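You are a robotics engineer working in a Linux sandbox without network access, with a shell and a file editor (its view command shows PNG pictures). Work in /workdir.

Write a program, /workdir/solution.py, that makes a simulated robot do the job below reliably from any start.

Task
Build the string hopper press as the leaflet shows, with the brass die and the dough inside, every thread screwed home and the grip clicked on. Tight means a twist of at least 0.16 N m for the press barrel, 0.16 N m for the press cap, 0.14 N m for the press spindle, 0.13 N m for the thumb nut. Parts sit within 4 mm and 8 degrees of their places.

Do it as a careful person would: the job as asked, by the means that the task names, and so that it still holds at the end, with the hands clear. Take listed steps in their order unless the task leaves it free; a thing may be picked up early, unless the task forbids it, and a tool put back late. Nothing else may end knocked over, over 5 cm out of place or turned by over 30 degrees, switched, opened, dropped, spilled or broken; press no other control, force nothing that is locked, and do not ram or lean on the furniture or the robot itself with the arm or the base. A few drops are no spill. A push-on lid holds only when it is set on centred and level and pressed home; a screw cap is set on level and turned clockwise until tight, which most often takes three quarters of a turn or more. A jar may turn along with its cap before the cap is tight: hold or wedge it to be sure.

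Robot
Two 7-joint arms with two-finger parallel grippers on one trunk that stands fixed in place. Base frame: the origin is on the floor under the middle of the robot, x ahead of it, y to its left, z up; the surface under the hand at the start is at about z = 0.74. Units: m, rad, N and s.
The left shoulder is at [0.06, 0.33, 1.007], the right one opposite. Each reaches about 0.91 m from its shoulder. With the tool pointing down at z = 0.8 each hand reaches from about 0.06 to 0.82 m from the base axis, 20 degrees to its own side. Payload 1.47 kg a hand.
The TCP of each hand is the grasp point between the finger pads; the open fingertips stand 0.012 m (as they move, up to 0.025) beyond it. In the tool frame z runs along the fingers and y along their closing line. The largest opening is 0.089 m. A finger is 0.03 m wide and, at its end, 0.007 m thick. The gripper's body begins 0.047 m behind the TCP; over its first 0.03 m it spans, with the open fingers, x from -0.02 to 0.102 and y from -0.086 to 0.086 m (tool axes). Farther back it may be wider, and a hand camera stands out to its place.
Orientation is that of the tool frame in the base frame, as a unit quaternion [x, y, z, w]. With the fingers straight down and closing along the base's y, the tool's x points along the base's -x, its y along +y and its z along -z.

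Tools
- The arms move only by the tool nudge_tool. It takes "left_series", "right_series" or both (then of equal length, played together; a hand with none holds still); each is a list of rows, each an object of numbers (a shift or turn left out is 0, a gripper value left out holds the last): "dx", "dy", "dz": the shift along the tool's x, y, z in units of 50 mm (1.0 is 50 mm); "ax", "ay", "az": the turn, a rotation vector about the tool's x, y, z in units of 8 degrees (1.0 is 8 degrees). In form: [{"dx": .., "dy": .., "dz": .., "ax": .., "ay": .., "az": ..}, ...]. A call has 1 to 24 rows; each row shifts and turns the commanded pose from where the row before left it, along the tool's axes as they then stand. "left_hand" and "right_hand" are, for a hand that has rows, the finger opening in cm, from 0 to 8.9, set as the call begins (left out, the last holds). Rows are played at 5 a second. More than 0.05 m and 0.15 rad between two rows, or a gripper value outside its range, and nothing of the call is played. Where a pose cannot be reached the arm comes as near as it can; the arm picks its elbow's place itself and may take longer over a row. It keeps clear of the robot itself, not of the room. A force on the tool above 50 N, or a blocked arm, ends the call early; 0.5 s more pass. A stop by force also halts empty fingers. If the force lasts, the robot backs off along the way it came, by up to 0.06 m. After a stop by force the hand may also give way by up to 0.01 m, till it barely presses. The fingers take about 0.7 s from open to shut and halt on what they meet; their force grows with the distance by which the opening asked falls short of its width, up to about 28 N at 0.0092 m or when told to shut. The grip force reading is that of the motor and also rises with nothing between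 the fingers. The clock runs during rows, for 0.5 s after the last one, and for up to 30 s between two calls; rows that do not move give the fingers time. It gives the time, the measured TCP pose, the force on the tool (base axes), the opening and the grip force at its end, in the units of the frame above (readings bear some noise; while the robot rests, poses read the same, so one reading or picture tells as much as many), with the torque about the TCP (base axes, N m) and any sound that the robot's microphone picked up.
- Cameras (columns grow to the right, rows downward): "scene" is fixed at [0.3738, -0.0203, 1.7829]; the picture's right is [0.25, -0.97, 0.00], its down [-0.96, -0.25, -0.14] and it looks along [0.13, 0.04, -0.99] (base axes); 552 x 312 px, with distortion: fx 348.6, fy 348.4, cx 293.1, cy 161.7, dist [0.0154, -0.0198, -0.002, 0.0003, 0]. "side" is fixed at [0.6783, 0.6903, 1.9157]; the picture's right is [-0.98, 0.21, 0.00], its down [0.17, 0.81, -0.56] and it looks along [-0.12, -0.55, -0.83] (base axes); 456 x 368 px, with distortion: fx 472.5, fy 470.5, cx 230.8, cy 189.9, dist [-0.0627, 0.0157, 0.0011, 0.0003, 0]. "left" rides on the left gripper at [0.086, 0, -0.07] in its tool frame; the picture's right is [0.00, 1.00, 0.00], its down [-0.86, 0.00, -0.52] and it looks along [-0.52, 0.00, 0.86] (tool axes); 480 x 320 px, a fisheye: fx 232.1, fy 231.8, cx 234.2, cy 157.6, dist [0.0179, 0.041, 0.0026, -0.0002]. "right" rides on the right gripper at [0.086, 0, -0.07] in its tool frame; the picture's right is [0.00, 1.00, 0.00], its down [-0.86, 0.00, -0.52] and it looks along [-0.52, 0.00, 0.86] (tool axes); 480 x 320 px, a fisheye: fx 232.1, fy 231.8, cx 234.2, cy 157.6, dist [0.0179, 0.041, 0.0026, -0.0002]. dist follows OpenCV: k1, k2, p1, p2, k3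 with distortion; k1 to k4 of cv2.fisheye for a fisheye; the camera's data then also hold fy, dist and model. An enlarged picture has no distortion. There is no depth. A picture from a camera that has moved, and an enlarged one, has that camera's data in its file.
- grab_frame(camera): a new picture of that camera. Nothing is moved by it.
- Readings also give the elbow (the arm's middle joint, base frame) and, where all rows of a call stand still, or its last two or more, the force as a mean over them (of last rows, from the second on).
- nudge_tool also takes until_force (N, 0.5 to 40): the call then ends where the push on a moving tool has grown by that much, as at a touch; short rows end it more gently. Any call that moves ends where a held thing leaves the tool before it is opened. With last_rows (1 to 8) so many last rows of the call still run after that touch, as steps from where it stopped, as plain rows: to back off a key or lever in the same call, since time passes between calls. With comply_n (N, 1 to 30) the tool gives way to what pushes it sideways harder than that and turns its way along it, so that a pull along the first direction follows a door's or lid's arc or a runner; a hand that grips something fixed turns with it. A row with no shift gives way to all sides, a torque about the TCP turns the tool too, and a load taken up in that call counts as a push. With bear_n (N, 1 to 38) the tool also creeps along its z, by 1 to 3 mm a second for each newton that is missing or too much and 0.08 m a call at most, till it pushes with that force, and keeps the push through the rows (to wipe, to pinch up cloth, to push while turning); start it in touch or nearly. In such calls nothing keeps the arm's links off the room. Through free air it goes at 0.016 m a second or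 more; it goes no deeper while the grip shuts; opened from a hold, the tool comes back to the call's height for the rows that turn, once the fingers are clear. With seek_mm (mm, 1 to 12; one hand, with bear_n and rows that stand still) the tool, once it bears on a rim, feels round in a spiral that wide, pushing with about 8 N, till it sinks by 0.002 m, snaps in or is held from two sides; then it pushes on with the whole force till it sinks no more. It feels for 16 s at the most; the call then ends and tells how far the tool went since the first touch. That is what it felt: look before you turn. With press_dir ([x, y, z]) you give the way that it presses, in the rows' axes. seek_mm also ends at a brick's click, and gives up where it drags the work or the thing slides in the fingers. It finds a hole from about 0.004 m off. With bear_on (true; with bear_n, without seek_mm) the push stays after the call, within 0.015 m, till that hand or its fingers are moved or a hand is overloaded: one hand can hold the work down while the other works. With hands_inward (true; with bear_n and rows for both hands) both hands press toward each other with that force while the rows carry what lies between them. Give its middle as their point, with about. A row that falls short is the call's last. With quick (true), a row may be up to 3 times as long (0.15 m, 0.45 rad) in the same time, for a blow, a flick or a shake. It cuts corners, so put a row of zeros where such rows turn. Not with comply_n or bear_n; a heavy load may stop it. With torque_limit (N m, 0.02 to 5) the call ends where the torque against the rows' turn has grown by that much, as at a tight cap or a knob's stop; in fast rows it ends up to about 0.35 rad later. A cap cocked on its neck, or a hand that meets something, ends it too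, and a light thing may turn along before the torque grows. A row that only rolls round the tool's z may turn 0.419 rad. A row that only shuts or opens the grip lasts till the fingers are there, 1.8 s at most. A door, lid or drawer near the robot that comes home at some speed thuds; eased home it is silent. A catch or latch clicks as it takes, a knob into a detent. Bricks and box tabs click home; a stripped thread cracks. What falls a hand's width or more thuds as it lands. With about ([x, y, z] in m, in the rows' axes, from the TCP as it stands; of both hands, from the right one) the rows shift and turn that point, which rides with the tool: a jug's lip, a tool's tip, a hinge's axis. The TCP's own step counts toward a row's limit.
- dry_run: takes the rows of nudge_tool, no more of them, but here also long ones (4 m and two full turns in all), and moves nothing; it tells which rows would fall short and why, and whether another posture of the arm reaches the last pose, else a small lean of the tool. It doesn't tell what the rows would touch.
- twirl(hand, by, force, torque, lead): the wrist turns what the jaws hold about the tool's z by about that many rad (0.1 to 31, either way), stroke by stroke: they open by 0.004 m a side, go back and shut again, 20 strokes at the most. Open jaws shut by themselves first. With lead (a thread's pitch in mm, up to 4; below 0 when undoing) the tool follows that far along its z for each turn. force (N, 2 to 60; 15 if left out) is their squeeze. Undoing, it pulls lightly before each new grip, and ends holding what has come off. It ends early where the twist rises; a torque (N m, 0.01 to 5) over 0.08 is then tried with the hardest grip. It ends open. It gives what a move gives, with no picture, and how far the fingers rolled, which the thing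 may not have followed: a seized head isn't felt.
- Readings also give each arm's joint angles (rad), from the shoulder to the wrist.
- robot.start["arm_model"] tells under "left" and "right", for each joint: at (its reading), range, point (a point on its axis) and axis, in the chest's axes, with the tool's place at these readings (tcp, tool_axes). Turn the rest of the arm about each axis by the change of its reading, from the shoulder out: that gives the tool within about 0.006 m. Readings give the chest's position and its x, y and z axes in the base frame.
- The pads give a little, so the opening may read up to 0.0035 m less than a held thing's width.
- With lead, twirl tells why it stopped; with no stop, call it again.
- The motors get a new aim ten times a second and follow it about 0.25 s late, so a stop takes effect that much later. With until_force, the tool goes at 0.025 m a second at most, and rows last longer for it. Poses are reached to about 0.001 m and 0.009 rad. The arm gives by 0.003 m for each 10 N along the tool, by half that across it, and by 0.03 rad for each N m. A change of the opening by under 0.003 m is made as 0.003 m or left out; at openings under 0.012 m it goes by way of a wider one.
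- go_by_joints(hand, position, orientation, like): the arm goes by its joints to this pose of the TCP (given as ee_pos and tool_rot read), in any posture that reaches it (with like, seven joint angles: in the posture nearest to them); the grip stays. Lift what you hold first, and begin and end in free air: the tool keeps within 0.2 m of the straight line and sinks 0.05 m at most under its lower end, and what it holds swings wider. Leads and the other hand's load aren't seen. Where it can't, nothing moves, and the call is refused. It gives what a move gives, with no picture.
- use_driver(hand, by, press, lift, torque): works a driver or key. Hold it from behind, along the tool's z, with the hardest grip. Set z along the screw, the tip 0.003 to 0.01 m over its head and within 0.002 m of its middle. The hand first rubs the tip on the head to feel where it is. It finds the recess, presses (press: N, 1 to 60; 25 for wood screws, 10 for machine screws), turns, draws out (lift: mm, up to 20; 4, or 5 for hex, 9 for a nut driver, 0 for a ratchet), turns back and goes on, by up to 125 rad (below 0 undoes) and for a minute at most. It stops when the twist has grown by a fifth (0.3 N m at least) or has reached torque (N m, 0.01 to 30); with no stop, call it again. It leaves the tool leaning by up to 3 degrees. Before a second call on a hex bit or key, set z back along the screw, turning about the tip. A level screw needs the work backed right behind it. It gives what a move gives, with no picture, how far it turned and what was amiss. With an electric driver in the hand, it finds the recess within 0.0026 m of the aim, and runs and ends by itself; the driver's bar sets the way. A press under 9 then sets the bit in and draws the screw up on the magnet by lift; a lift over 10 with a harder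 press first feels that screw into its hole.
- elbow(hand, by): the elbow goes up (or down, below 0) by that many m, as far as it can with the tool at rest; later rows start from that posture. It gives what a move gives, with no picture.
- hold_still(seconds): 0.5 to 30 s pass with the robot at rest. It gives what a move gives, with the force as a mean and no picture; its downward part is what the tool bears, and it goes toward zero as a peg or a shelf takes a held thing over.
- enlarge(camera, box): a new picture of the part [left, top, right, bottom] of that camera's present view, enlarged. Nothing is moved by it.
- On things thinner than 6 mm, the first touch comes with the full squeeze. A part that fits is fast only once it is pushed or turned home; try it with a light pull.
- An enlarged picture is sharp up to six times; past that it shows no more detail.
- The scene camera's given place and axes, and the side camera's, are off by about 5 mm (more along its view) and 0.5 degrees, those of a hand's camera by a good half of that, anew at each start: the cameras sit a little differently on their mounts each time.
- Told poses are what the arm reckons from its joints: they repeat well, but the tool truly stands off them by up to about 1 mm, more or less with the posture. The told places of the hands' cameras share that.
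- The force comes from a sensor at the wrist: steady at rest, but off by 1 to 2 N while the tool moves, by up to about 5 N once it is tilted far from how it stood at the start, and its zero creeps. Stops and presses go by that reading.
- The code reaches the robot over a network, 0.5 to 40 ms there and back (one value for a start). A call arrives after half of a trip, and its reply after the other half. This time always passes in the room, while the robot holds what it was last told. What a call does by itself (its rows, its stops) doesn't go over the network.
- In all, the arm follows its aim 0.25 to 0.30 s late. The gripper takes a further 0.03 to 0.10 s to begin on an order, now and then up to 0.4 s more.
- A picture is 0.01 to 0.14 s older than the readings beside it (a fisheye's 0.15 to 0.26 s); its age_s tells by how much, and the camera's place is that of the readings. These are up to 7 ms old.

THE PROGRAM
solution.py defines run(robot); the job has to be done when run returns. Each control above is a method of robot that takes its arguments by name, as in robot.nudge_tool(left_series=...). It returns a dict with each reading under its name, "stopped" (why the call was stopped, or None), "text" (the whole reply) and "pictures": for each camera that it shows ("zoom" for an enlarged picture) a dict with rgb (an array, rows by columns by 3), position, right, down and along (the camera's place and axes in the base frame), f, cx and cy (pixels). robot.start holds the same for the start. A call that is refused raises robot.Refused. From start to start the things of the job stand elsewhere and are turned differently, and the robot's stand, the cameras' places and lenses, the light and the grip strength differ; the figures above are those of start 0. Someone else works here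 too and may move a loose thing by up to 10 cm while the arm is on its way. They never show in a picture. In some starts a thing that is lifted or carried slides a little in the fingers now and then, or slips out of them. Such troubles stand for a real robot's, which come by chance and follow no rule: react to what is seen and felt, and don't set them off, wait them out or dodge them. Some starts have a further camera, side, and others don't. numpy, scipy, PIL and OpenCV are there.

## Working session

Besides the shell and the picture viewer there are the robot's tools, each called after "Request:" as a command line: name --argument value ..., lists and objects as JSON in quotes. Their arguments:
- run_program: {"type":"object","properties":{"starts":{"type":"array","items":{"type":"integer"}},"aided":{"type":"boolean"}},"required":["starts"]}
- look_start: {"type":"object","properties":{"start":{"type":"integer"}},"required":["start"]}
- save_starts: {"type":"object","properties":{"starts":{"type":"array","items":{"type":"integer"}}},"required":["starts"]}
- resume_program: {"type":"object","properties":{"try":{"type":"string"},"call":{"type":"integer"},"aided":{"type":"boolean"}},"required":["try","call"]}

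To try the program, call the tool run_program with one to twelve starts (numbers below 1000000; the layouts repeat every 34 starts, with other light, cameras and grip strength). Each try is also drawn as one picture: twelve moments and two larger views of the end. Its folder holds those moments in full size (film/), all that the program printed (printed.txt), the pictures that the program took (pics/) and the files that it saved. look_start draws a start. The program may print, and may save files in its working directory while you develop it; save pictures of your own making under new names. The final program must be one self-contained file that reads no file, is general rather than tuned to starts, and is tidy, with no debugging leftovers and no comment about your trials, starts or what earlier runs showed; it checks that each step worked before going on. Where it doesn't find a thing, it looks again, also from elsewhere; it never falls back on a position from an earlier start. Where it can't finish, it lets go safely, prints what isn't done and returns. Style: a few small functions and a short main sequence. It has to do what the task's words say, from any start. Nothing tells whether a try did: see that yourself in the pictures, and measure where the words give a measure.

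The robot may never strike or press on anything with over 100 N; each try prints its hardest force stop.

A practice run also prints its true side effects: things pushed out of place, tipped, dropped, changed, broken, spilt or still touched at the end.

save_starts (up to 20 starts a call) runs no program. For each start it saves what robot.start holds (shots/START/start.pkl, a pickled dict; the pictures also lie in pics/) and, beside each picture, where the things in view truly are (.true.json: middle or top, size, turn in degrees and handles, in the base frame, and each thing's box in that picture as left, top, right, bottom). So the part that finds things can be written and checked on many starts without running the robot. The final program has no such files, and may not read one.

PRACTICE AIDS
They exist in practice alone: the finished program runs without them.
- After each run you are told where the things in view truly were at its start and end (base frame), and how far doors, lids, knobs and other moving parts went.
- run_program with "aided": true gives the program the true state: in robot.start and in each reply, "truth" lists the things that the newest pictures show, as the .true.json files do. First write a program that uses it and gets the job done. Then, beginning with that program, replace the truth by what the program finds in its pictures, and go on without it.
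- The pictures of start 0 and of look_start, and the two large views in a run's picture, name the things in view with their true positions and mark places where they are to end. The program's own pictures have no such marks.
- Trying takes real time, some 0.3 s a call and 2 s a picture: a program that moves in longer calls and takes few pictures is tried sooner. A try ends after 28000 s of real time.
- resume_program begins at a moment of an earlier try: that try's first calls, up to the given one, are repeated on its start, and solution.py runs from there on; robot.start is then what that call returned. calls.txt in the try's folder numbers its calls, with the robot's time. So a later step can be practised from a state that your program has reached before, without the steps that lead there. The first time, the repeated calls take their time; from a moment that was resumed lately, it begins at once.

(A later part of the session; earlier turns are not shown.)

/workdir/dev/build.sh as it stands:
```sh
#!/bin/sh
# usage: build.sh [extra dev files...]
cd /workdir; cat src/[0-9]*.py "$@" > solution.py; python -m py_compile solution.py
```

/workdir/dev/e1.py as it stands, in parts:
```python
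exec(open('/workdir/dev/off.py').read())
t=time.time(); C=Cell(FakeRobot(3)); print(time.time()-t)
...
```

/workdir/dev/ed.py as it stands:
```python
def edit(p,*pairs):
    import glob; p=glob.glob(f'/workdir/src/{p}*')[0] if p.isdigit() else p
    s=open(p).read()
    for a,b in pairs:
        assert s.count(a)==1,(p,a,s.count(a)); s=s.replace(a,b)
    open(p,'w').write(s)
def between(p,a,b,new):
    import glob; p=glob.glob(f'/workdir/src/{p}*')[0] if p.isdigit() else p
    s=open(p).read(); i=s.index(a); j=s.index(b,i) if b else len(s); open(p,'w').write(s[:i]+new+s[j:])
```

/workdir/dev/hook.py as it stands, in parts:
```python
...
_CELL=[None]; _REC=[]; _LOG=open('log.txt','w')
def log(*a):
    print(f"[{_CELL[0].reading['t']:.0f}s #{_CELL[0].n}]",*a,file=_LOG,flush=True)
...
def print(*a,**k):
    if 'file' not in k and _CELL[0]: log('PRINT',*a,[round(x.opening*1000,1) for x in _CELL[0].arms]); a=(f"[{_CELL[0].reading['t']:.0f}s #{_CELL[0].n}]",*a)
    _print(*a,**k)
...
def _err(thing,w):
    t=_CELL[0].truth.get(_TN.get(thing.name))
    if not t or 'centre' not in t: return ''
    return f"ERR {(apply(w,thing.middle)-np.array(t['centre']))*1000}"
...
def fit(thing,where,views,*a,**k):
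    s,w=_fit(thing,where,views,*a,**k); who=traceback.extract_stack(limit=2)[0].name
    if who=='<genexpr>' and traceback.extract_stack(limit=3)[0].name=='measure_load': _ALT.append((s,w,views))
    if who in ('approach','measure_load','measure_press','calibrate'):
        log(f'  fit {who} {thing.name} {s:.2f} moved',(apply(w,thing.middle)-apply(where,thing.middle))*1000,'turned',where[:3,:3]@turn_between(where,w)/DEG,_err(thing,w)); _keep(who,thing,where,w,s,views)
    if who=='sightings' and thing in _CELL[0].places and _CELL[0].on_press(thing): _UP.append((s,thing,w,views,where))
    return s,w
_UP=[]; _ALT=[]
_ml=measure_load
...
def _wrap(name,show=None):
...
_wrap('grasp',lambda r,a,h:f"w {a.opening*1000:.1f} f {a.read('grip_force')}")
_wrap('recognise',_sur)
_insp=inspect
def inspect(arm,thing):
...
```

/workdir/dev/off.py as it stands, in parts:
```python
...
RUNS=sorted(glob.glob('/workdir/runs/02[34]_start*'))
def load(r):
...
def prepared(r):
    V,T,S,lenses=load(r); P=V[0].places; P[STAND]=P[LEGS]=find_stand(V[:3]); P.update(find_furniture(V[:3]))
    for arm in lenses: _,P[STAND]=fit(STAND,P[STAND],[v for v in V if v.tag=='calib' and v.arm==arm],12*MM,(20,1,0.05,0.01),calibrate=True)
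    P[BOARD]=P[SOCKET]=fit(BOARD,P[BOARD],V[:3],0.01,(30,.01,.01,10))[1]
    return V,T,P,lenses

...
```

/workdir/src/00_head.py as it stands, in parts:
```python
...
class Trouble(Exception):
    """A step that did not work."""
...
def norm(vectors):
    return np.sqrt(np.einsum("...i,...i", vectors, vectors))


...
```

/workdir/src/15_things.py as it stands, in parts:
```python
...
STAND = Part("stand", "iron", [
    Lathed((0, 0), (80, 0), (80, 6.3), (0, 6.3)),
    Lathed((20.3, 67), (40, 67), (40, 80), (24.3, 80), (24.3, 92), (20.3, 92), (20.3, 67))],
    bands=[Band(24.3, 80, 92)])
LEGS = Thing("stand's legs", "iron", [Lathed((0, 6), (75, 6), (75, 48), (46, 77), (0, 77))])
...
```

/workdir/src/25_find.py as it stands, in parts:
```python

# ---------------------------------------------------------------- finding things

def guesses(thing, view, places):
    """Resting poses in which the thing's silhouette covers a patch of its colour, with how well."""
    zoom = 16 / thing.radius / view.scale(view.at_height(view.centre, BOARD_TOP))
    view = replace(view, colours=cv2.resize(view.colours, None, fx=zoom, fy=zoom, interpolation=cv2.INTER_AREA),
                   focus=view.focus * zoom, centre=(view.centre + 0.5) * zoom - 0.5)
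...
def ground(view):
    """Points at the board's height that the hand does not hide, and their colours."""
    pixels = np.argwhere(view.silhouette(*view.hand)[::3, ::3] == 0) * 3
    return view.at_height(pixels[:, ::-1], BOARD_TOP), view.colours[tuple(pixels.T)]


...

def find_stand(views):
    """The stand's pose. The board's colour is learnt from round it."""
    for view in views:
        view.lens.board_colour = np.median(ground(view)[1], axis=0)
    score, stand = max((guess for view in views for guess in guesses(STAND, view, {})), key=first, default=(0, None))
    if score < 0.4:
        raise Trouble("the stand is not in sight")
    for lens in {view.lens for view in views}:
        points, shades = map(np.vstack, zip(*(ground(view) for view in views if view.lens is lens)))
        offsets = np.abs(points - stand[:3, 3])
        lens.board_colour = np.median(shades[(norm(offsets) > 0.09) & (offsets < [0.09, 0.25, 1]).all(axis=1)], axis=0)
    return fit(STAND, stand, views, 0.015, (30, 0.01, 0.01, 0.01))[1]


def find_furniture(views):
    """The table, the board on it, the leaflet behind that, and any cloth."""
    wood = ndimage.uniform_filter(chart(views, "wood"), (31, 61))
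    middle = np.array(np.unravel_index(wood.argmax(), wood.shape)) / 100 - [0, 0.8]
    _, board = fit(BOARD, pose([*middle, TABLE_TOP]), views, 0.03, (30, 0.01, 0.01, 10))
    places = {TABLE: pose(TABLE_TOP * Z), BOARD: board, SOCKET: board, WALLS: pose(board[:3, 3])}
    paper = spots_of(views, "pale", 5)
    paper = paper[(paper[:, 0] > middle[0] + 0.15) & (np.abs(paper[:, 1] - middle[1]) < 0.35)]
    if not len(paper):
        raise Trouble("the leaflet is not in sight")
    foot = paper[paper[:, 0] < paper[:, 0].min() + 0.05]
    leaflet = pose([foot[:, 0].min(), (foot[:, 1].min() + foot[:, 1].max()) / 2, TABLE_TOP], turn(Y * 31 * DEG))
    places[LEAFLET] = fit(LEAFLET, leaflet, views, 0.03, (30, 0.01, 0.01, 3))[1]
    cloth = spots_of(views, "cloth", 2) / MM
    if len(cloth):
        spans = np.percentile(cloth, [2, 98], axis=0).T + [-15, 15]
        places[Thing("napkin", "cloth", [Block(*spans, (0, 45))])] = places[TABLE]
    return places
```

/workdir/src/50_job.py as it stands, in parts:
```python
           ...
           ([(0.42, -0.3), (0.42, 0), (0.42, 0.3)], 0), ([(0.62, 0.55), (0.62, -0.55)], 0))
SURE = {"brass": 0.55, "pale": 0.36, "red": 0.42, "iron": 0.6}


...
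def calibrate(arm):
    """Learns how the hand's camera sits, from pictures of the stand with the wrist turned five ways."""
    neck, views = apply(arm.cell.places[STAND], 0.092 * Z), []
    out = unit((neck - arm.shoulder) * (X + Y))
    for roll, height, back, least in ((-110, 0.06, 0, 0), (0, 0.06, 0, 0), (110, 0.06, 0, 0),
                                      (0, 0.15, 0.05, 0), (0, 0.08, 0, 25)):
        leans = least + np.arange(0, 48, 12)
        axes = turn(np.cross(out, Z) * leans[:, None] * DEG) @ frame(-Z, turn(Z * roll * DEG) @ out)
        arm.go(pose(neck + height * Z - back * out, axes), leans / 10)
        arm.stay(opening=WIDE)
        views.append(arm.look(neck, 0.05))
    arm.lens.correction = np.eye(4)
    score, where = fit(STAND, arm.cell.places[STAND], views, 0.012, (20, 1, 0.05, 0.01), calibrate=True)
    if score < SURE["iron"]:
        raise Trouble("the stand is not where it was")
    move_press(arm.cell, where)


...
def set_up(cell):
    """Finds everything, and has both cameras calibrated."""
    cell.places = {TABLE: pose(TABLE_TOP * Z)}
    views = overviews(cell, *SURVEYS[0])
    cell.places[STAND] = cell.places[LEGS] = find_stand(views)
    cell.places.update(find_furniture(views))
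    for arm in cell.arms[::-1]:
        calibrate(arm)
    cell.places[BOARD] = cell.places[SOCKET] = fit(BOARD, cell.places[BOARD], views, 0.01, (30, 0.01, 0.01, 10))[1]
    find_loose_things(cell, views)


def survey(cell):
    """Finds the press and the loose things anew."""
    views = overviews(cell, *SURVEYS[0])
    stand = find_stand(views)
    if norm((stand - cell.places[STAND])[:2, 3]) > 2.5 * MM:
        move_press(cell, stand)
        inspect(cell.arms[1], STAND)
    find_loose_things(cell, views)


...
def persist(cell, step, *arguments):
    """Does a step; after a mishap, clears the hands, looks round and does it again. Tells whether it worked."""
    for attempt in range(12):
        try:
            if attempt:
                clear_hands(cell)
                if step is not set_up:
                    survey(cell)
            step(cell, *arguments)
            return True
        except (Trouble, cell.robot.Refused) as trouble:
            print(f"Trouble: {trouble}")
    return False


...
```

View /workdir/runs/038_start53/film.png

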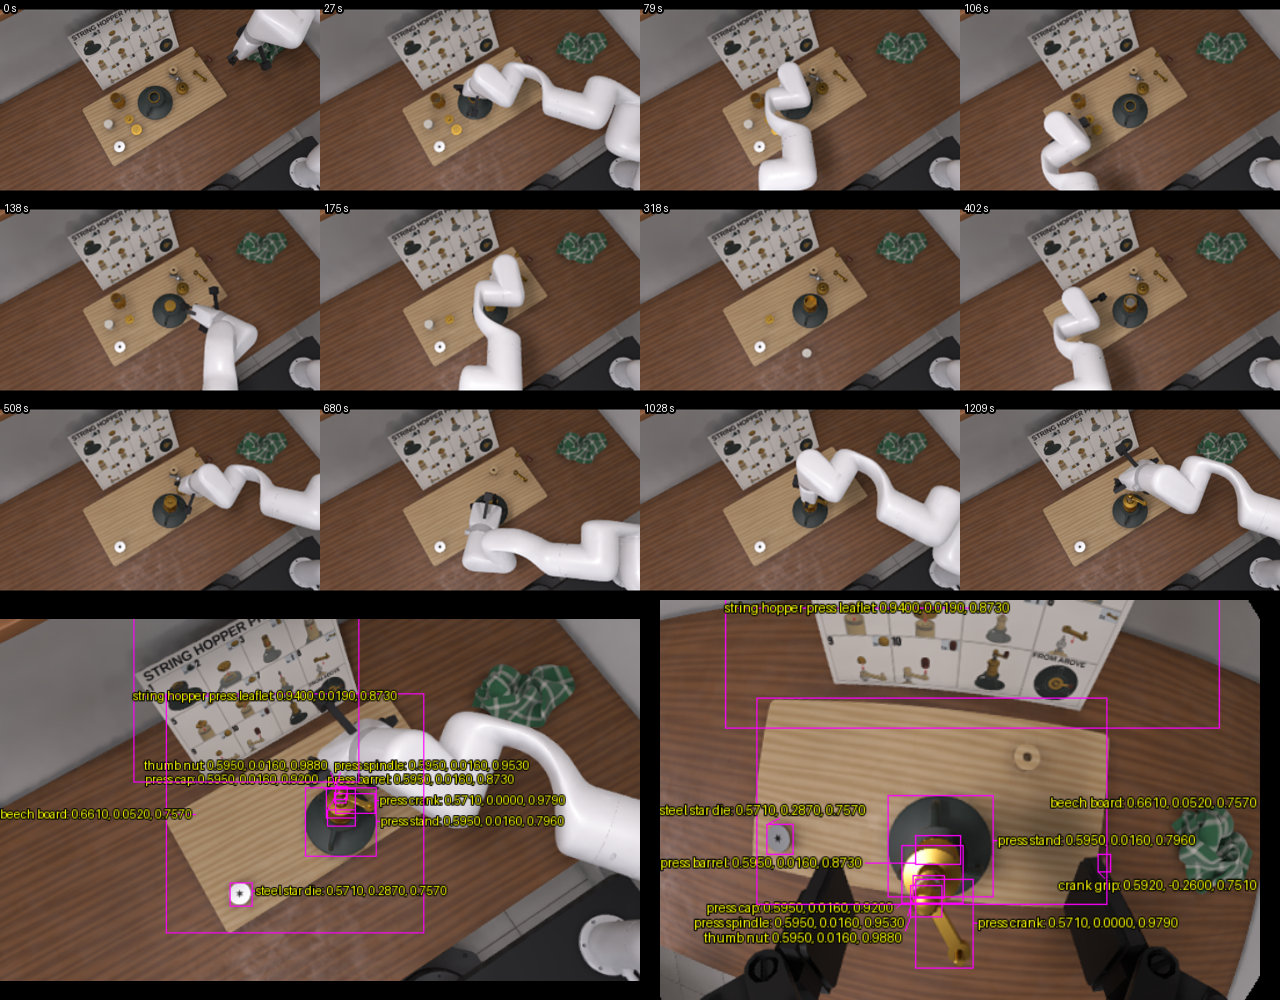

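```bash
cd /workdir && export OMP_NUM_THREADS=1 OPENBLAS_NUM_THREADS=1 && python3 - <<'EOF'
import sys; sys.path.insert(0,'dev')
from ed import *
between('25','def find_stand(views):','def find_furniture','''def find_stand(views, last=None):
    """The stand's pose, sought near its last one if there is one."""
    guessed = sorted((guess for view in views for guess in guesses(STAND, view, {})), key=first)
    tried = [where for _, where in guessed if last is None or norm((where - last)[:3, 3]) < 0.15][-6:]
    found = [fit(STAND, where, views, 0.015, (30, 0.01, 0.01, 0.01)) for where in (*tried, last) if where is not None]
    score, stand = max(found, key=first, default=(0, None))
    if score < 0.4:
        raise Trouble("the stand is not in sight")
    return stand


def learn_board_colour(views):
    """Learns how the board looks to each camera, from round the stand."""
    for view in views:
        view.lens.board_colour = np.median(ground(view)[1], axis=0)
    stand = find_stand(views)
    for lens in {view.lens for view in views}:
        points, shades = map(np.vstack, zip(*(ground(view) for view in views if view.lens is lens)))
        offsets = np.abs(points - stand[:3, 3])
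        board = (norm(offsets) > 0.09) & (offsets < [0.09, 0.25, 1]).all(axis=1)
        if board.any():
            lens.board_colour = np.median(shades[board], axis=0)


''')
edit('50',('''    cell.places[STAND] = cell.places[LEGS] = find_stand(views)
''','''    learn_board_colour(views)
    cell.places[STAND] = cell.places[LEGS] = find_stand(views)
'''),('''    stand = find_stand(views)
    if norm''','''    stand = find_stand(views, cell.places[STAND])
    if norm'''),
('except (Trouble, cell.robot.Refused) as trouble:','except Exception as trouble:'))
edit('dev/off.py',('P[STAND]=P[LEGS]=find_stand(V[:3])','learn_board_colour(V[:3]); P[STAND]=P[LEGS]=find_stand(V[:3])'))
edit('dev/hook.py',("    if 'file' not in k and _CELL[0]: log(","    if 'file' not in k and __import__('sys').exc_info()[0] not in (None,Trouble): a=(*a,traceback.format_exc()[-700:])\n    if 'file' not in k and _CELL[0]: log("),
 ("    if who in ('approach',","    if traceback.extract_stack(limit=2)[0].name=='find_stand': _FS.append(f'{s:.2f}@{(w[:2,3]*1000).round()}')\n    if who in ('approach',"),
 ("_UP=[]; _ALT=[]","_UP=[]; _ALT=[]; _FS=[]"),
 ("_wrap('recognise',_sur)","_wrap('recognise',_sur)\n_wrap('find_stand',lambda r,*a:(' '.join(_FS),_FS.clear())[0]+_err(STAND,r))"))
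EOF
cat > dev/t19.py <<'EOF'
import sys; sys.path.insert(0,'/workdir/dev')
import off; from off import *
_f=off.fit; L=[]
def f(*a,**k):
    r=_f(*a,**k); L.append(f'{r[0]:.2f}/{norm((r[1][:3,3]-S)[:2])*1000:.0f}'); return r
off.fit=f
for r in RUNS:
    V,T,S,lenses=load(r); t=time.time(); learn_board_colour(V[:3]); L.append('|'); find_stand(V[:3]); print(r[-2:],*L,f'{time.time()-t:.1f}s'); L.clear()
EOF
timeout 500 python3 dev/t19.py; grep -B6 "missed the piston" runs/038_start53/log.txt | cut -c1-200;  grep -A12 "missed the piston" runs/038_start53/log.txt | cut -c1-200
```

```text
41 0.21/213 0.21/226 0.47/561 0.47/561 1.06/1 1.06/1 | 0.21/213 0.23/213 0.48/562 0.49/562 1.07/2 1.07/2 1.8s
35 0.14/252 0.17/300 0.32/563 1.10/4 1.10/4 1.10/4 | 0.14/252 0.14/299 0.33/564 1.14/4 1.14/4 1.14/4 1.9s
39 0.15/214 0.30/186 0.18/274 0.44/546 1.04/1 1.04/1 | 0.16/214 0.30/186 0.18/274 0.40/544 1.10/1 1.10/1 1.8s
42 0.25/212 0.21/272 0.51/565 0.98/4 0.98/4 0.98/4 | 0.50/565 0.98/4 0.98/4 0.99/4 0.98/4 0.98/4 1.9s
44 0.29/249 0.27/333 0.53/564 0.53/564 1.11/1 1.11/1 | 0.29/249 0.27/334 0.53/564 0.52/564 1.14/1 1.14/1 1.8s
50 0.18/207 0.99/3 0.99/3 | 0.05/293 0.20/198 0.18/208 0.19/207 0.99/3 1.00/3 1.4s
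51 0.17/178 0.18/213 1.06/1 1.06/1 1.06/1 | 0.17/180 0.20/226 1.08/1 1.08/1 1.08/1 1.08/1 1.7s
55 0.16/299 0.13/243 0.43/549 1.17/3 1.17/3 1.17/3 | 0.16/299 0.13/243 0.43/548 1.17/3 1.17/3 1.17/3 1.9s
56 0.15/304 0.24/314 0.09/410 0.42/561 1.08/3 1.08/3 | 0.15/304 0.24/314 0.09/410 0.42/561 1.08/3 1.08/3 2.1s
64 1.07/4 0.47/542 0.36/526 1.07/4 1.07/4 1.07/4 | 0.13/380 1.10/4 0.48/542 0.36/526 1.10/4 1.10/4 1.9s
65 0.18/257 0.51/571 1.06/2 1.06/2 1.06/2 1.06/2 | 0.18/257 0.50/572 1.07/2 1.07/2 1.07/2 1.07/2 1.8s
[385s #202]   upright dough 0.41 [594.9  15.  850.4] tilt 0.0 yaw 161 ERR [-0.1  0.   0.4]
[385s #202] mount piston
[394s #209]   seen piston [1.07, 1.07, 0.03, 0.14, 0.54, 0.05, 0.84, 1.07, 1.07, 1.07, 0.27, 0.27, 0.27] [656.1 193.1 749.6] tilt 0.3 yaw 5 moved [-0.2  0.5 -0.7] ERR [ 0.1  1.  -0.7]
[394s #209] plan_hold left piston cost 1.0 w 14/26 lean 0 slant 0 tip [ 0.  -0.   9.7] cpu 3
[394s #209] plan_seat left [594.8  16.3 906.9] tilt 0.0 yaw 3 cpu 0
[402s #213]   fit approach piston 0.99 moved [-0.1 -0.2  0. ] turned [0.1 0.  0. ] ERR [-0.1  0.8 -0.6]
[408s #217] PRINT Trouble: the fingers missed the piston [26.0, 88.9]
[408s #217] PRINT Trouble: the fingers missed the piston [26.0, 88.9]
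[408s #217] clear_hands
[412s #219] survey
[425s #229] recognise iston 1.07 [0.7 0.6 0.8]; cap 1.13 [ 0.4 -0.5  0.4]; indle 0.81 [ 0.5 -0.1 -0.2]; crank 1.11 [ 0.3 -0.3  0.9]; b nut 0.94 [ 0.3 -0.8 -0.4]; grip 0.84 [0.7 0.1 0.4]; r die 0.93  F
[425s #229] mount piston
[445s #236]   seen piston [1.0, 0.44, 0.06, 0.98, 0.1, 0.99, 0.82, 1.01, 1.0, 1.0, 0.82, 0.82, 0.82] [637.9 252.4 750.3] tilt 0.2 yaw 80 moved [-0.7 -0.3 -0.8] ERR [-0.   0.3  0. ]
[445s #236] plan_hold left piston cost 1.0 w 14/26 lean 0 slant 0 tip [-0.  -0.   9.7] cpu 1
[445s #236] plan_seat left [594.8  16.3 906.9] tilt 0.0 yaw 33 cpu 0
[451s #240]   fit approach piston 1.02 moved [ 0.2 -0.4 -0. ] turned [-0. -0.  0.] ERR [ 0.2 -0.1  0. ]
[455s #243] grasp left w 14.0 f 28.3 cpu 0
[456s #244] plan_seat left [594.8  16.3 906.9] tilt 0.0 yaw 63 cpu 0
[456s #244] set_on left
[462s #248]   fit measure_load piston 0.94 moved [-0.1 -0.9 -3.4] turned [-1.9 -0.1 -0. ] ERR [ 0.9 -1.2 -1. ] truth tilt 1
```

```bash
cd /workdir && python3 - <<'EOF'
import sys; sys.path.insert(0,'dev')
from ed import *
edit('25',('''    if score < 0.4:
        raise Trouble("the stand is not in sight")''','''    if score < SURE["iron"]:
        raise Trouble("the stand is not in sight")'''),
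('''# ---------------------------------------------------------------- finding things

''','''# ---------------------------------------------------------------- finding things

SURE = {"brass": 0.55, "pale": 0.36, "red": 0.42, "iron": 0.6}  # how well an outline has to be borne out


'''))
edit('50',('''SURE = {"brass": 0.55, "pale": 0.36, "red": 0.42, "iron": 0.6}
''',''))
EOF
sh dev/build.sh dev/hook.py
```

```text
(no output)
```

Request:
run_program --starts '[53,57,58,59,60,61,62]' --aided true

```text
start 53: the program ran to its end; ended at 1344 s after 615 calls; force stops 0; side effects: none; picture: runs/039_start53/film.png
truly, at the start (base frame, m): press stand middle [0.663, 0.053, 0.796], turned -90.0 degrees; brass die middle [0.598, 0.188, 0.757], turned 1.0 degrees; rice dough roll middle [0.679, 0.278, 0.772], turned -22.0 degrees; press piston middle [0.658, 0.193, 0.76], turned 90.0 degrees; press crank middle [0.661, -0.191, 0.762], turned -161.0 degrees; press barrel middle [0.748, 0.193, 0.792], turned 90.0 degrees; press cap middle [0.653, -0.087, 0.767], turned 90.0 degrees; press spindle middle [0.71, -0.089, 0.762], turned 30.0 degrees; thumb nut middle [0.76, -0.238, 0.759], turned -155.0 degrees; crank grip middle [0.712, -0.278, 0.751], turned -74.0 degrees; green napkin middle [0.638, -0.513, 0.763], its own corners [[0.653, -0.517, 0.741], [0.671, -0.41, 0.741], [0.606, -0.445, 0.754], [0.621, -0.633, 0.741]], 23% lying open; beech board middle [0.663, 0.053, 0.757], turned -90.0 degrees
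truly, at the end (base frame, m): press stand middle [0.591, 0.009, 0.796], turned -85.0 degrees; brass die middle [0.591, 0.008, 0.843], turned 20.0 degrees; rice dough roll middle [0.591, 0.009, 0.872], turned -43.0 degrees; press piston middle [0.591, 0.008, 0.904], turned 93.0 degrees; press crank middle [0.593, -0.02, 0.979], turned -86.0 degrees; press barrel middle [0.591, 0.009, 0.873], turned 68.0 degrees; press cap middle [0.591, 0.009, 0.92], turned 73.0 degrees; press spindle middle [0.591, 0.009, 0.953], turned -175.0 degrees; thumb nut middle [0.591, 0.009, 0.988], turned -85.0 degrees; crank grip middle [0.712, -0.278, 0.751], turned -74.0 degrees
[728s #309] Trouble: the crank is not where it was
[1020s #408] Trouble: the crank is not where it was
[1065s #437] Trouble: the crank is not where it was
[1092s #455] Trouble: the crank is not where it was
[1114s #472] Trouble: the crank is not where it was
[1137s #489] Trouble: the crank is not where it was
[1167s #507] Trouble: the crank is not where it was
[1198s #525] Trouble: the crank is not where it was
[1229s #543] Trouble: the crank is not where it was
[1257s #561] Trouble: the crank is not where it was
[1281s #578] Trouble: the crank is not where it was
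[1313s #596] Trouble: the crank is not where it was
[1341s #614] Trouble: the crank is not where it was
[1344s #615] Not done: the grip is not mounted

start 57: the program ran to its end; ended at 1164 s after 470 calls; force stops 0; side effects: none; picture: runs/039_start57/film.png
truly, at the start (base frame, m): press stand middle [0.663, 0.053, 0.796], turned -90.0 degrees; brass die middle [0.533, 0.195, 0.757], turned -55.0 degrees; rice dough roll middle [0.767, 0.313, 0.772], turned -155.0 degrees; press piston middle [0.656, 0.211, 0.76], turned -141.0 degrees; press crank middle [0.593, -0.199, 0.762], turned 85.0 degrees; press barrel middle [0.748, 0.193, 0.792], turned 90.0 degrees; press cap middle [0.675, -0.132, 0.767], turned -108.0 degrees; press spindle middle [0.742, -0.132, 0.762], turned 140.0 degrees; thumb nut middle [0.772, -0.203, 0.759], turned 92.0 degrees; crank grip middle [0.771, -0.302, 0.751], turned 116.0 degrees; steel star die middle [0.573, 0.288, 0.757], turned 90.0 degrees
truly, at the end (base frame, m): press stand middle [0.591, 0.009, 0.796], turned -87.0 degrees; brass die middle [0.592, 0.008, 0.843], turned -76.0 degrees; rice dough roll middle [0.591, 0.008, 0.872], turned 147.0 degrees; press piston middle [0.59, 0.009, 0.904], turned -142.0 degrees; press crank middle [0.563, 0.007, 0.979], turned -177.0 degrees; press barrel middle [0.591, 0.009, 0.873], turned 94.0 degrees; press cap middle [0.591, 0.009, 0.92], turned -84.0 degrees; press spindle middle [0.591, 0.009, 0.953], turned 94.0 degrees; thumb nut middle [0.591, 0.009, 0.988], turned 72.0 degrees; crank grip middle [0.534, 0.005, 0.992], turned -111.0 degrees
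[116s #72] Trouble: the fingers missed the brass die

start 58: the program ran to its end; ended at 1132 s after 470 calls; force stops 0; side effects: none; picture: runs/039_start58/film.png
truly, at the start (base frame, m): press stand middle [0.601, 0.0, 0.796], turned 95.0 degrees; brass die middle [0.523, 0.138, 0.757], turned 90.0 degrees; rice dough roll middle [0.743, 0.255, 0.772], turned -71.0 degrees; press piston middle [0.599, 0.221, 0.76], turned -37.0 degrees; press crank middle [0.511, -0.187, 0.762], turned 126.0 degrees; press barrel middle [0.698, 0.143, 0.792], turned 90.0 degrees; press cap middle [0.71, -0.199, 0.767], turned 60.0 degrees; press spindle middle [0.736, -0.063, 0.762], turned -11.0 degrees; thumb nut middle [0.524, -0.275, 0.759], turned 65.0 degrees; crank grip middle [0.699, -0.328, 0.751], turned 135.0 degrees; steel star die middle [0.523, 0.238, 0.757], turned 90.0 degrees; beech board middle [0.613, 0.003, 0.757], turned -90.0 degrees
truly, at the end (base frame, m): press stand middle [0.596, -0.002, 0.796], turned 93.0 degrees; brass die middle [0.596, -0.003, 0.843], turned 60.0 degrees; rice dough roll middle [0.597, -0.001, 0.872], turned -116.0 degrees; press piston middle [0.596, -0.002, 0.904], turned -80.0 degrees; press crank middle [0.581, 0.022, 0.979], turned 120.0 degrees; press barrel middle [0.596, -0.002, 0.873], turned 77.0 degrees; press cap middle [0.596, -0.002, 0.92], turned 101.0 degrees; press spindle middle [0.596, -0.002, 0.953], turned 121.0 degrees; thumb nut middle [0.596, -0.002, 0.988], turned 107.0 degrees; crank grip middle [0.566, 0.047, 0.992], turned -74.0 degrees

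start 59: the program ran to its end; ended at 1133 s after 463 calls; force stops 0; side effects: none; picture: runs/039_start59/film.png
truly, at the start (base frame, m): press stand middle [0.663, -0.047, 0.796], turned -90.0 degrees; brass die middle [0.628, 0.084, 0.757], turned -10.0 degrees; rice dough roll middle [0.754, 0.231, 0.772], turned 176.0 degrees; press piston middle [0.79, -0.079, 0.76], turned -92.0 degrees; press crank middle [0.668, -0.36, 0.756], turned -1.0 degrees; press barrel middle [0.748, 0.093, 0.792], turned 90.0 degrees; press cap middle [0.653, -0.187, 0.767], turned 90.0 degrees; press spindle middle [0.794, -0.021, 0.761], turned 9.0 degrees; thumb nut middle [0.772, -0.33, 0.759], turned -113.0 degrees; crank grip middle [0.521, -0.206, 0.761], turned 8.0 degrees; steel star die middle [0.573, 0.188, 0.757], turned 90.0 degrees; beech board middle [0.663, -0.047, 0.757], turned -90.0 degrees
truly, at the end (base frame, m): press stand middle [0.614, -0.042, 0.796], turned -90.0 degrees; brass die middle [0.614, -0.041, 0.843], turned -21.0 degrees; rice dough roll middle [0.614, -0.041, 0.872], turned 125.0 degrees; press piston middle [0.615, -0.042, 0.904], turned -123.0 degrees; press crank middle [0.6, -0.017, 0.979], turned 119.0 degrees; press barrel middle [0.614, -0.042, 0.873], turned 88.0 degrees; press cap middle [0.614, -0.042, 0.92], turned 101.0 degrees; press spindle middle [0.614, -0.042, 0.953], turned -150.0 degrees; thumb nut middle [0.614, -0.042, 0.988], turned -73.0 degrees; crank grip middle [0.586, 0.009, 0.992], turned 138.0 degrees

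start 60: the program ran to its end; ended at 1229 s after 509 calls; force stops 0; side effects: none; picture: runs/039_start60/film.png
truly, at the start (base frame, m): press stand middle [0.612, 0.025, 0.796], turned -90.0 degrees; brass die middle [0.481, 0.191, 0.757], turned 24.0 degrees; rice dough roll middle [0.61, 0.264, 0.772], turned 32.0 degrees; press piston middle [0.727, 0.061, 0.76], turned -180.0 degrees; press crank middle [0.603, -0.317, 0.752], turned -110.0 degrees; press barrel middle [0.684, 0.181, 0.777], turned 54.0 degrees; press cap middle [0.602, -0.115, 0.767], turned 90.0 degrees; press spindle middle [0.691, -0.161, 0.762], turned -37.0 degrees; thumb nut middle [0.553, -0.273, 0.759], turned 96.0 degrees; crank grip middle [0.536, -0.145, 0.761], turned -128.0 degrees; steel star die middle [0.522, 0.26, 0.757], turned 90.0 degrees; beech board middle [0.612, 0.025, 0.757], turned -90.0 degrees
truly, at the end (base frame, m): press stand middle [0.593, 0.011, 0.796], turned -88.0 degrees; brass die middle [0.592, 0.011, 0.843], turned 56.0 degrees; rice dough roll middle [0.592, 0.012, 0.872], turned 5.0 degrees; press piston middle [0.593, 0.011, 0.904], turned -180.0 degrees; press crank middle [0.565, 0.011, 0.979], turned -180.0 degrees; press barrel middle [0.593, 0.011, 0.873], turned -103.0 degrees; press cap middle [0.593, 0.011, 0.92], turned 112.0 degrees; press spindle middle [0.593, 0.011, 0.953], turned -89.0 degrees; thumb nut middle [0.593, 0.011, 0.988], turned 163.0 degrees; crank grip middle [0.535, 0.011, 0.992], turned -69.0 degrees
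[364s #183] Trouble: the piston is not where it was

start 61: the program ran to its end; ended at 1216 s after 501 calls; force stops 0; side effects: none; picture: runs/039_start61/film.png
truly, at the start (base frame, m): press stand middle [0.613, 0.003, 0.796], turned -90.0 degrees; brass die middle [0.506, 0.17, 0.757], turned 104.0 degrees; rice dough roll middle [0.689, 0.292, 0.772], turned -145.0 degrees; press piston middle [0.608, 0.143, 0.76], turned 90.0 degrees; press crank middle [0.599, -0.233, 0.762], turned -42.0 degrees; press barrel middle [0.736, 0.15, 0.777], turned 170.0 degrees; press cap middle [0.603, -0.137, 0.767], turned 90.0 degrees; press spindle middle [0.742, -0.039, 0.762], turned 176.0 degrees; thumb nut middle [0.699, -0.334, 0.749], turned -31.0 degrees; crank grip middle [0.735, -0.217, 0.761], turned 96.0 degrees; steel star die middle [0.523, 0.238, 0.757], turned 90.0 degrees; beech board middle [0.613, 0.003, 0.757], turned -90.0 degrees
truly, at the end (base frame, m): press stand middle [0.592, -0.006, 0.796], turned -91.0 degrees; brass die middle [0.593, -0.005, 0.843], turned 119.0 degrees; rice dough roll middle [0.592, -0.008, 0.872], turned -150.0 degrees; press piston middle [0.592, -0.005, 0.904], turned 73.0 degrees; press crank middle [0.574, 0.016, 0.979], turned 129.0 degrees; press barrel middle [0.592, -0.006, 0.873], turned 141.0 degrees; press cap middle [0.592, -0.006, 0.92], turned 84.0 degrees; press spindle middle [0.592, -0.006, 0.953], turned 130.0 degrees; thumb nut middle [0.592, -0.006, 0.988], turned -3.0 degrees; crank grip middle [0.556, 0.039, 0.992], turned 120.0 degrees
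[192s #116] Trouble: the barrel is not where it was

start 62: the program ran to its end; ended at 1151 s after 471 calls; force stops 0; side effects: none; picture: runs/039_start62/film.png
truly, at the start (base frame, m): press stand middle [0.663, -0.047, 0.796], turned -90.0 degrees; brass die middle [0.551, 0.084, 0.757], turned -100.0 degrees; rice dough roll middle [0.717, 0.303, 0.76], turned 6.0 degrees; press piston middle [0.746, 0.118, 0.76], turned 155.0 degrees; press crank middle [0.524, -0.181, 0.762], turned 68.0 degrees; press barrel middle [0.652, 0.167, 0.777], turned 87.0 degrees; press cap middle [0.693, -0.21, 0.767], turned -144.0 degrees; press spindle middle [0.787, 0.028, 0.762], turned -133.0 degrees; thumb nut middle [0.669, -0.319, 0.759], turned 108.0 degrees; crank grip middle [0.565, -0.285, 0.761], turned -37.0 degrees; steel star die middle [0.573, 0.188, 0.757], turned 90.0 degrees
truly, at the end (base frame, m): press stand middle [0.609, -0.042, 0.796], turned -90.0 degrees; brass die middle [0.609, -0.042, 0.843], turned -90.0 degrees; rice dough roll middle [0.61, -0.041, 0.872], turned 6.0 degrees; press piston middle [0.609, -0.043, 0.904], turned 118.0 degrees; press crank middle [0.588, -0.022, 0.979], turned 136.0 degrees; press barrel middle [0.609, -0.042, 0.873], turned -141.0 degrees; press cap middle [0.609, -0.042, 0.92], turned -125.0 degrees; press spindle middle [0.609, -0.042, 0.953], turned -134.0 degrees; thumb nut middle [0.609, -0.042, 0.988], turned 123.0 degrees; crank grip middle [0.567, -0.002, 0.992], turned -57.0 degrees
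```

```bash
cd /workdir; awk '/screw barrel/{f=1} f' runs/039_start53/log.txt | grep -v "plan_\|recognise\|survey\|clear_hands" | cut -c1-200 | head -110
```

```text
[190s #123] screw barrel
[194s #127]   fit approach barrel 0.96 moved [-0.6  0.1  0.1] turned [-0. -0.  0.] ERR [-0.9  0.2 -0.5]
[261s #130]    ['fingers rolled: 18.675']
[282s #131]   stop twirl the twist at the wrist rose to the torque asked for
[282s #131]    ['fingers rolled: 0.017', 'stopped: the twist at the wrist rose to the torque asked for']
[290s #138]   seen barrel [0.5, 0.17] [588.5  15.3 823.9] tilt 0.3 yaw -33 moved [ 0.4 -0.  -7. ] ERR [ 0.5  0.2 -6.6]
[290s #138]   upright barrel 1.00 [588.6  15.3 830.6] tilt 0.1 yaw -33 ERR [0.6 0.3 0.1]
[290s #138] mount dough
[297s #144]   seen dough [0.86, 0.86, 0.86, 0.26, 0.27, 0.28, 0.86, 0.85, 0.86, 0.86, 0.28, 0.04, 0.11] [678.6 278.6 794.3] tilt 179.9 yaw -127 moved [-0.5  1.2 -2.8] ERR [-0.4  0.6  0.3]
[306s #148]   fit approach dough 0.83 moved [ 0.  -0.1 -0.1] turned [-0.  0.  0.] ERR [-0.4  0.6  0.3]
[311s #151]   stop nudge_tool stopped in row 2 (left hand): the held thing left the tool; the commanded pose is now the measured one
[312s #152] grasp left w 35.6 f 1.6 cpu 0
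[314s #153] set_on left
[316s #156]   fit measure_press barrel 1.02 moved [-0.2 -0.4  0. ] turned [ 0. -0.  0.] ERR [ 0.4 -0.1  0.2]
[324s #160] lower left True off [-0.3  0.2 -0.6] force [-0.1 -0.4  0.4] cpu 0
[334s #168]   seen dough [0.44, 0.51] [589.3  16.1 894.6] tilt 176.1 yaw -138 moved [ 0.8 -0.2  0.7] ERR [ 0.1 -0.3  0.7]
[334s #168]   upright dough 0.63 [589.1  15.2 850.5] tilt 0.0 yaw -148 ERR [0.1 0.2 0.5]
[334s #168] mount piston
[340s #175]   seen piston [1.06, 1.04, 1.05, 1.04, 0.04, 0.02, 0.8, 1.06, 1.06, 1.06, 0.83, 0.83, 0.84] [657.6 193.9 750.1] tilt 0.1 yaw 147 moved [-0.3  0.1 -0.7] ERR [-0.4  0.8 -0.2]
[350s #179]   fit approach piston 1.02 moved [-0.4 -0.  -0. ] turned [0. 0. 0.] ERR [-0.7  0.8 -0.2]
[355s #182] grasp left w 14.0 f 27.6 cpu 0
[356s #183] set_on left
[360s #187]   fit measure_load piston 0.96 moved [-0.2  0.2 -0.4] turned [0.5 0.3 0. ] ERR [ 0.5  1.3 -0.4] truth tilt 0
[360s #188]   fit measure_press barrel 0.88 moved [ 0.2 -0.   0. ] turned [0. 0. 0.] ERR [ 0.6 -0.1  0.2]
[367s #192] lower left True off [ 1.   0.2 -0.7] force [-0.2  0.3 -0.3] cpu 0
[377s #200]   seen piston [0.7, 0.36] [588.8  14.2 894.6] tilt 2.5 yaw 146 moved [-0.  -1.   0.6] ERR [-0.5 -0.1  0.3]
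[377s #200]   upright piston 0.77 [588.9  14.4 894.3] tilt 0.0 yaw 145 ERR [-0.1  0.4 -0. ]
[377s #200] mount cap
[388s #208]   seen cap [1.03, 0.04, 0.26, -0.01, 0.07, 0.03, 0.15, 1.03, 1.03, 1.04, 0.14, 0.12, 0.15] [652.1 -86.7 750.4] tilt 0.2 yaw 39 moved [-0.5 -0.2 -0.2] ERR [-0.9  0.2  0.2]
[404s #213]   fit approach cap 0.92 moved [-0.4 -0.1 -0.1] turned [0.  0.1 0. ] ERR [-1.3  0.1  0.1]
[408s #216] grasp right w 23.1 f 28.2 cpu 0
[410s #217] set_on right
[413s #221]   fit measure_load cap 0.92 moved [ 0.4 -0.5  0.2] turned [0.1 0.5 0. ] ERR [-0.6 -0.3 -0. ] truth tilt 0
[413s #222]   fit measure_press barrel 0.93 moved [-0.8 -0.5  0.1] turned [0. 0. 0.] ERR [-0.2 -0.6  0.3]
[421s #226]   stop nudge_tool stopped in row 11 (right hand): the force on the tool change
[421s #226] lower right True off [ 0.4 -0.3  1. ] force [-0.5  1.  -1.7] cpu 0
[430s #234]   seen cap [0.91, 0.18] [587.5  14.3 909.5] tilt 0.4 yaw 28 moved [-0.2 -0.1  0.4] ERR [-0.4 -0.7  0.3]
[430s #234]   upright cap 0.91 [587.6  14.3 909.2] tilt 0.1 yaw 25 ERR [-0.4 -0.7 -0. ]
[430s #234] screw cap
[434s #238]   fit approach cap 0.76 moved [-0.  -0.4  0. ] turned [-0.1  0.1  0. ] ERR [-0.4 -1.1  0. ]
[504s #241]   stop twirl the twist at the wrist rose to the torque asked for
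[504s #241]    ['fingers rolled: 17.977', 'stopped: the twist at the wrist rose to the torque asked for']
[513s #248]   seen cap [0.94, 0.23] [587.5  13.9 903.8] tilt 0.2 yaw 23 moved [ 0.   0.1 -0.7] ERR [-0.4 -0.1  0.6]
[513s #248]   upright cap 0.95 [587.6  14.  903.7] tilt 0.0 yaw 26 ERR [-0.4 -0.   0.5]
[513s #248] mount spindle
[523s #256]   seen spindle [0.43, 0.35, 0.1, 0.05, 0.04, 0.2, 0.14, 0.4, 0.4, 0.41, 0.08, 0.13, 0.14, 0.46, 0.42, 0.4] [742.4 -71.1 759. ] tilt 82.7 yaw -11 moved [ 1.1 -2.8 -0.3] ERR [ 0.5 -0.9  1.8]
[537s #260]   fit approach spindle 0.51 moved [-0.2  0.3  0. ] turned [0.  0.  0.7] ERR [ 0.2 -0.6  1.8]
[541s #263] grasp right w 23.9 f 27.6 cpu 0
[543s #264] set_on right
[548s #268]   fit measure_load spindle 0.73 moved [ 1.3 -0.8 -0.3] turned [-0.6 -1.7 -0.1] ERR [-0.1 -0.5  0.6] truth tilt 2
[548s #269]   fit measure_press cap 0.89 moved [ 0.1 -0.5  0. ] turned [0. 0. 0.] ERR [-0.3 -0.5  0.5]
[556s #273]   stop nudge_tool stopped in row 11 (right hand): the force on the tool change
[574s #274]   seek ['the right tool went since the first touch: [-0.0028, 0.0015, 0.0004]']
[575s #275]   stop nudge_tool stopped in row 4 (right hand): the force on the tool changed
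[575s #275] lower right True off [-2.3  1.6  0.7] force [0.1 0.9 2.5] cpu 0
[586s #283]   seen spindle [0.81, 0.18, 0.79, 0.73, 0.82] [588.6  13.2 928.1] tilt 0.8 yaw -129 moved [ 0.4 -0.1  1.1] ERR [ 0.1 -0.6  0.8]
[586s #283]   upright spindle 0.80 [587.8  13.5 928. ] tilt 0.0 yaw 144 ERR [-0.2 -0.5  0.7]
[586s #283] screw spindle
[591s #287]   fit approach spindle 0.73 moved [-0.1  0.6 -0. ] turned [ 0.  -0.  -0.1] ERR [-0.3  0.1  0.6]
[656s #290]    ['fingers rolled: 18.675']
[699s #291]   stop twirl the twist at the wrist rose to the torque asked for
[699s #291]    ['fingers rolled: 6.336', 'stopped: the twist at the wrist rose to the torque asked for']
[707s #298]   seen spindle [0.82, 0.14, 0.81, 0.74, 0.82] [587.6  14.3 916.2] tilt 0.3 yaw -144 moved [-0.1 -0.   1.4] ERR [-0.4  0.1  0.9]
[707s #298]   upright spindle 0.82 [587.6  14.  916.1] tilt 0.0 yaw 128 ERR [-0.4 -0.   0.7]
[707s #298] mount crank
[717s #305]   seen crank [1.06, 0.55, 0.33, 1.06, 0.7, 0.32, 0.54, 1.06, 1.06, 1.07, 0.56, 0.55, 0.56] [ 687.2 -181.9  750.7] tilt 0.3 yaw -161 moved [-0.1 -0.6 -0.5] ERR [-0.7 -0.1  0.2]
[728s #309]   fit approach crank -0.13 moved [ 0.9  0.1 -0. ] turned [ 0. -0. -0.] ERR [  6.2 -82.    0.2]
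[728s #309] PRINT Trouble: the crank is not where it was [87.6, 32.8]
[745s #321] find_stand 0.06@[567.  63.] 0.86@[588.  15.] 0.86@[588.  15.]ERR [ 0.2  0.9 -0. ] cpu 1
[745s #321] mount crank
[758s #328]   seen crank [1.06, 0.41, 1.06, 1.05, 0.57, 0.54, 0.57, 1.06, 1.06, 1.05, 0.5, 0.56, 0.51] [ 682.6 -114.8  751.5] tilt 0.6 yaw 170 moved [-0.4 -0.8  1.7] ERR [-0.4 -0.6  1. ]
[769s #333]   fit approach crank 0.87 moved [ 0.2  0.2 -0.1] turned [ 0.  -0.1  0. ] ERR [-0.2 -0.4  1. ]
[774s #336] grasp right w 20.8 f 27.5 cpu 0
[775s #337] set_on right
[780s #341]   fit measure_load crank 1.00 moved [-0.1  0.  -1.5] turned [ 1.6 -1.9 -0.4] ERR [-0.8 -0.6  0.9] truth tilt 3
[780s #342]   fit measure_press spindle 0.78 moved [ 0.4  0.4 -0. ] turned [0. 0. 0.] ERR [-0.1  0.3  0.7]
[792s #347]   stop nudge_tool stopped in row 6 (right hand): the force on the tool changed
[792s #347] lower right True off [-0.6 -0.4  0.7] force [-0.4  1.3  1.1] cpu 0
[803s #356]   seen crank [1.04, 0.56] [588.   15.1 969.9] tilt 8.0 yaw -141 moved [-0.6 -0.6 -1.1] ERR [-0.1  0.1  0.4]
[803s #356]   upright crank 0.44 [586.9  14.9 965.3] tilt 0.1 yaw -139 ERR [ 0.2  0.3 -0.3]
[803s #356] mount thumb nut
[809s #362]   seen thumb nut [0.8, 0.48, 0.79, 0.65, 0.8, 0.43, 0.55, 0.79, 0.8, 0.79, 0.52, 0.53, 0.53] [ 758.9 -237.6  750.7] tilt 0.6 yaw -3 moved [-0.1  0.1 -0.5] ERR [-1.   0.4  0.6]
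[821s #366]   fit approach thumb nut 0.72 moved [ 0.5 -0.4  0. ] turned [ 0. -0. -0.] ERR [-0.5  0.1  0.6]
[825s #369] grasp right w 21.3 f 28.4 cpu 0
[827s #370] set_on right
[831s #373]   fit measure_load thumb nut 0.71 moved [-0.1 -0.  -1.2] turned [ 0.5  0.1 -0. ] ERR [-0.3 -0.1  0.5] truth tilt 0
[831s #374]   fit measure_press spindle 0.47 moved [ 1.3 -0.8  0. ] turned [ 0. -0. -0.] ERR [ 1.2 -0.5  0.7]
[838s #378]   stop nudge_tool stopped in row 10 (right hand): the force on the tool change
[838s #378] lower right True off [-0.9  0.3  0.5] force [-1.7  1.1  0.4] cpu 0
[848s #386]   seen thumb nut [0.69, 0.51] [587.   14.2 985.2] tilt 1.0 yaw 7 moved [-2.   0.7  0.2] ERR [-0.8  0.2  0.1]
[848s #386]   upright thumb nut 0.69 [587.4  14.1 985.2] tilt 0.0 yaw 8 ERR [-0.6  0.1  0.1]
[848s #386] screw thumb nut
[853s #390]   fit approach thumb nut 0.64 moved [ 0.3 -0.3 -0. ] turned [0. 0. 0.] ERR [-0.3 -0.2  0.1]
[917s #393]    ['fingers rolled: 18.675']
[985s #394]    ['fingers rolled: 18.85']
[1004s #395]   stop twirl the twist at the wrist rose to the torque asked for
[1004s #395]    ['fingers rolled: 0.192', 'stopped: the twist at the wrist rose to the torque asked for']
[1013s #402]   seen thumb nut [0.64, 0.37] [587.9  14.  979.2] tilt 1.0 yaw 8 moved [0.1 0.3 0.8] ERR [-0.2  0.1  0.1]
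[1013s #402]   upright thumb nut 0.68 [587.9  14.  979.6] tilt 0.1 yaw 8 ERR [-0.1  0.   0.5]
[1013s #402] mount grip
[1020s #408]   upright crank 0.36 [585.9  14.1 966.1] tilt 0.0 yaw -139 ERR [-0.7 -3.6 -1.4]
[1020s #408] PRINT Trouble: the crank is not where it was [87.6, 87.6]
[1042s #421] find_stand 0.06@[578.  66.] 0.88@[591.   9.] 0.88@[591.   9.]ERR [-0.5  0.   0. ] cpu 1
[1055s #430]   seen stand [0.78] [591.    8.8 752.6] tilt 0.0 yaw -0 moved [ 0.5 -0.2  2.5] ERR [ 0.  -0.2  2.6]
[1055s #430] mount grip
[1065s #437]   upright crank 0.32 [590.9   8.4 968.6] tilt 0.0 yaw -105 ERR [-9.3  0.8  1.1]
[1065s #437] PRINT Trouble: the crank is not where it was [87.6, 87.6]
[1084s #449] find_stand 0.06@[572.  65.] 0.88@[591.   9.] 0.86@[591.   9.]ERR [-0.4  0.3 -0. ] cpu 1
[1084s #449] mount grip
[1092s #455]   upright crank 0.25 [590.9   7.7 967.7] tilt 0.0 yaw -101 ERR [-7.8 -0.2  0.2]
```

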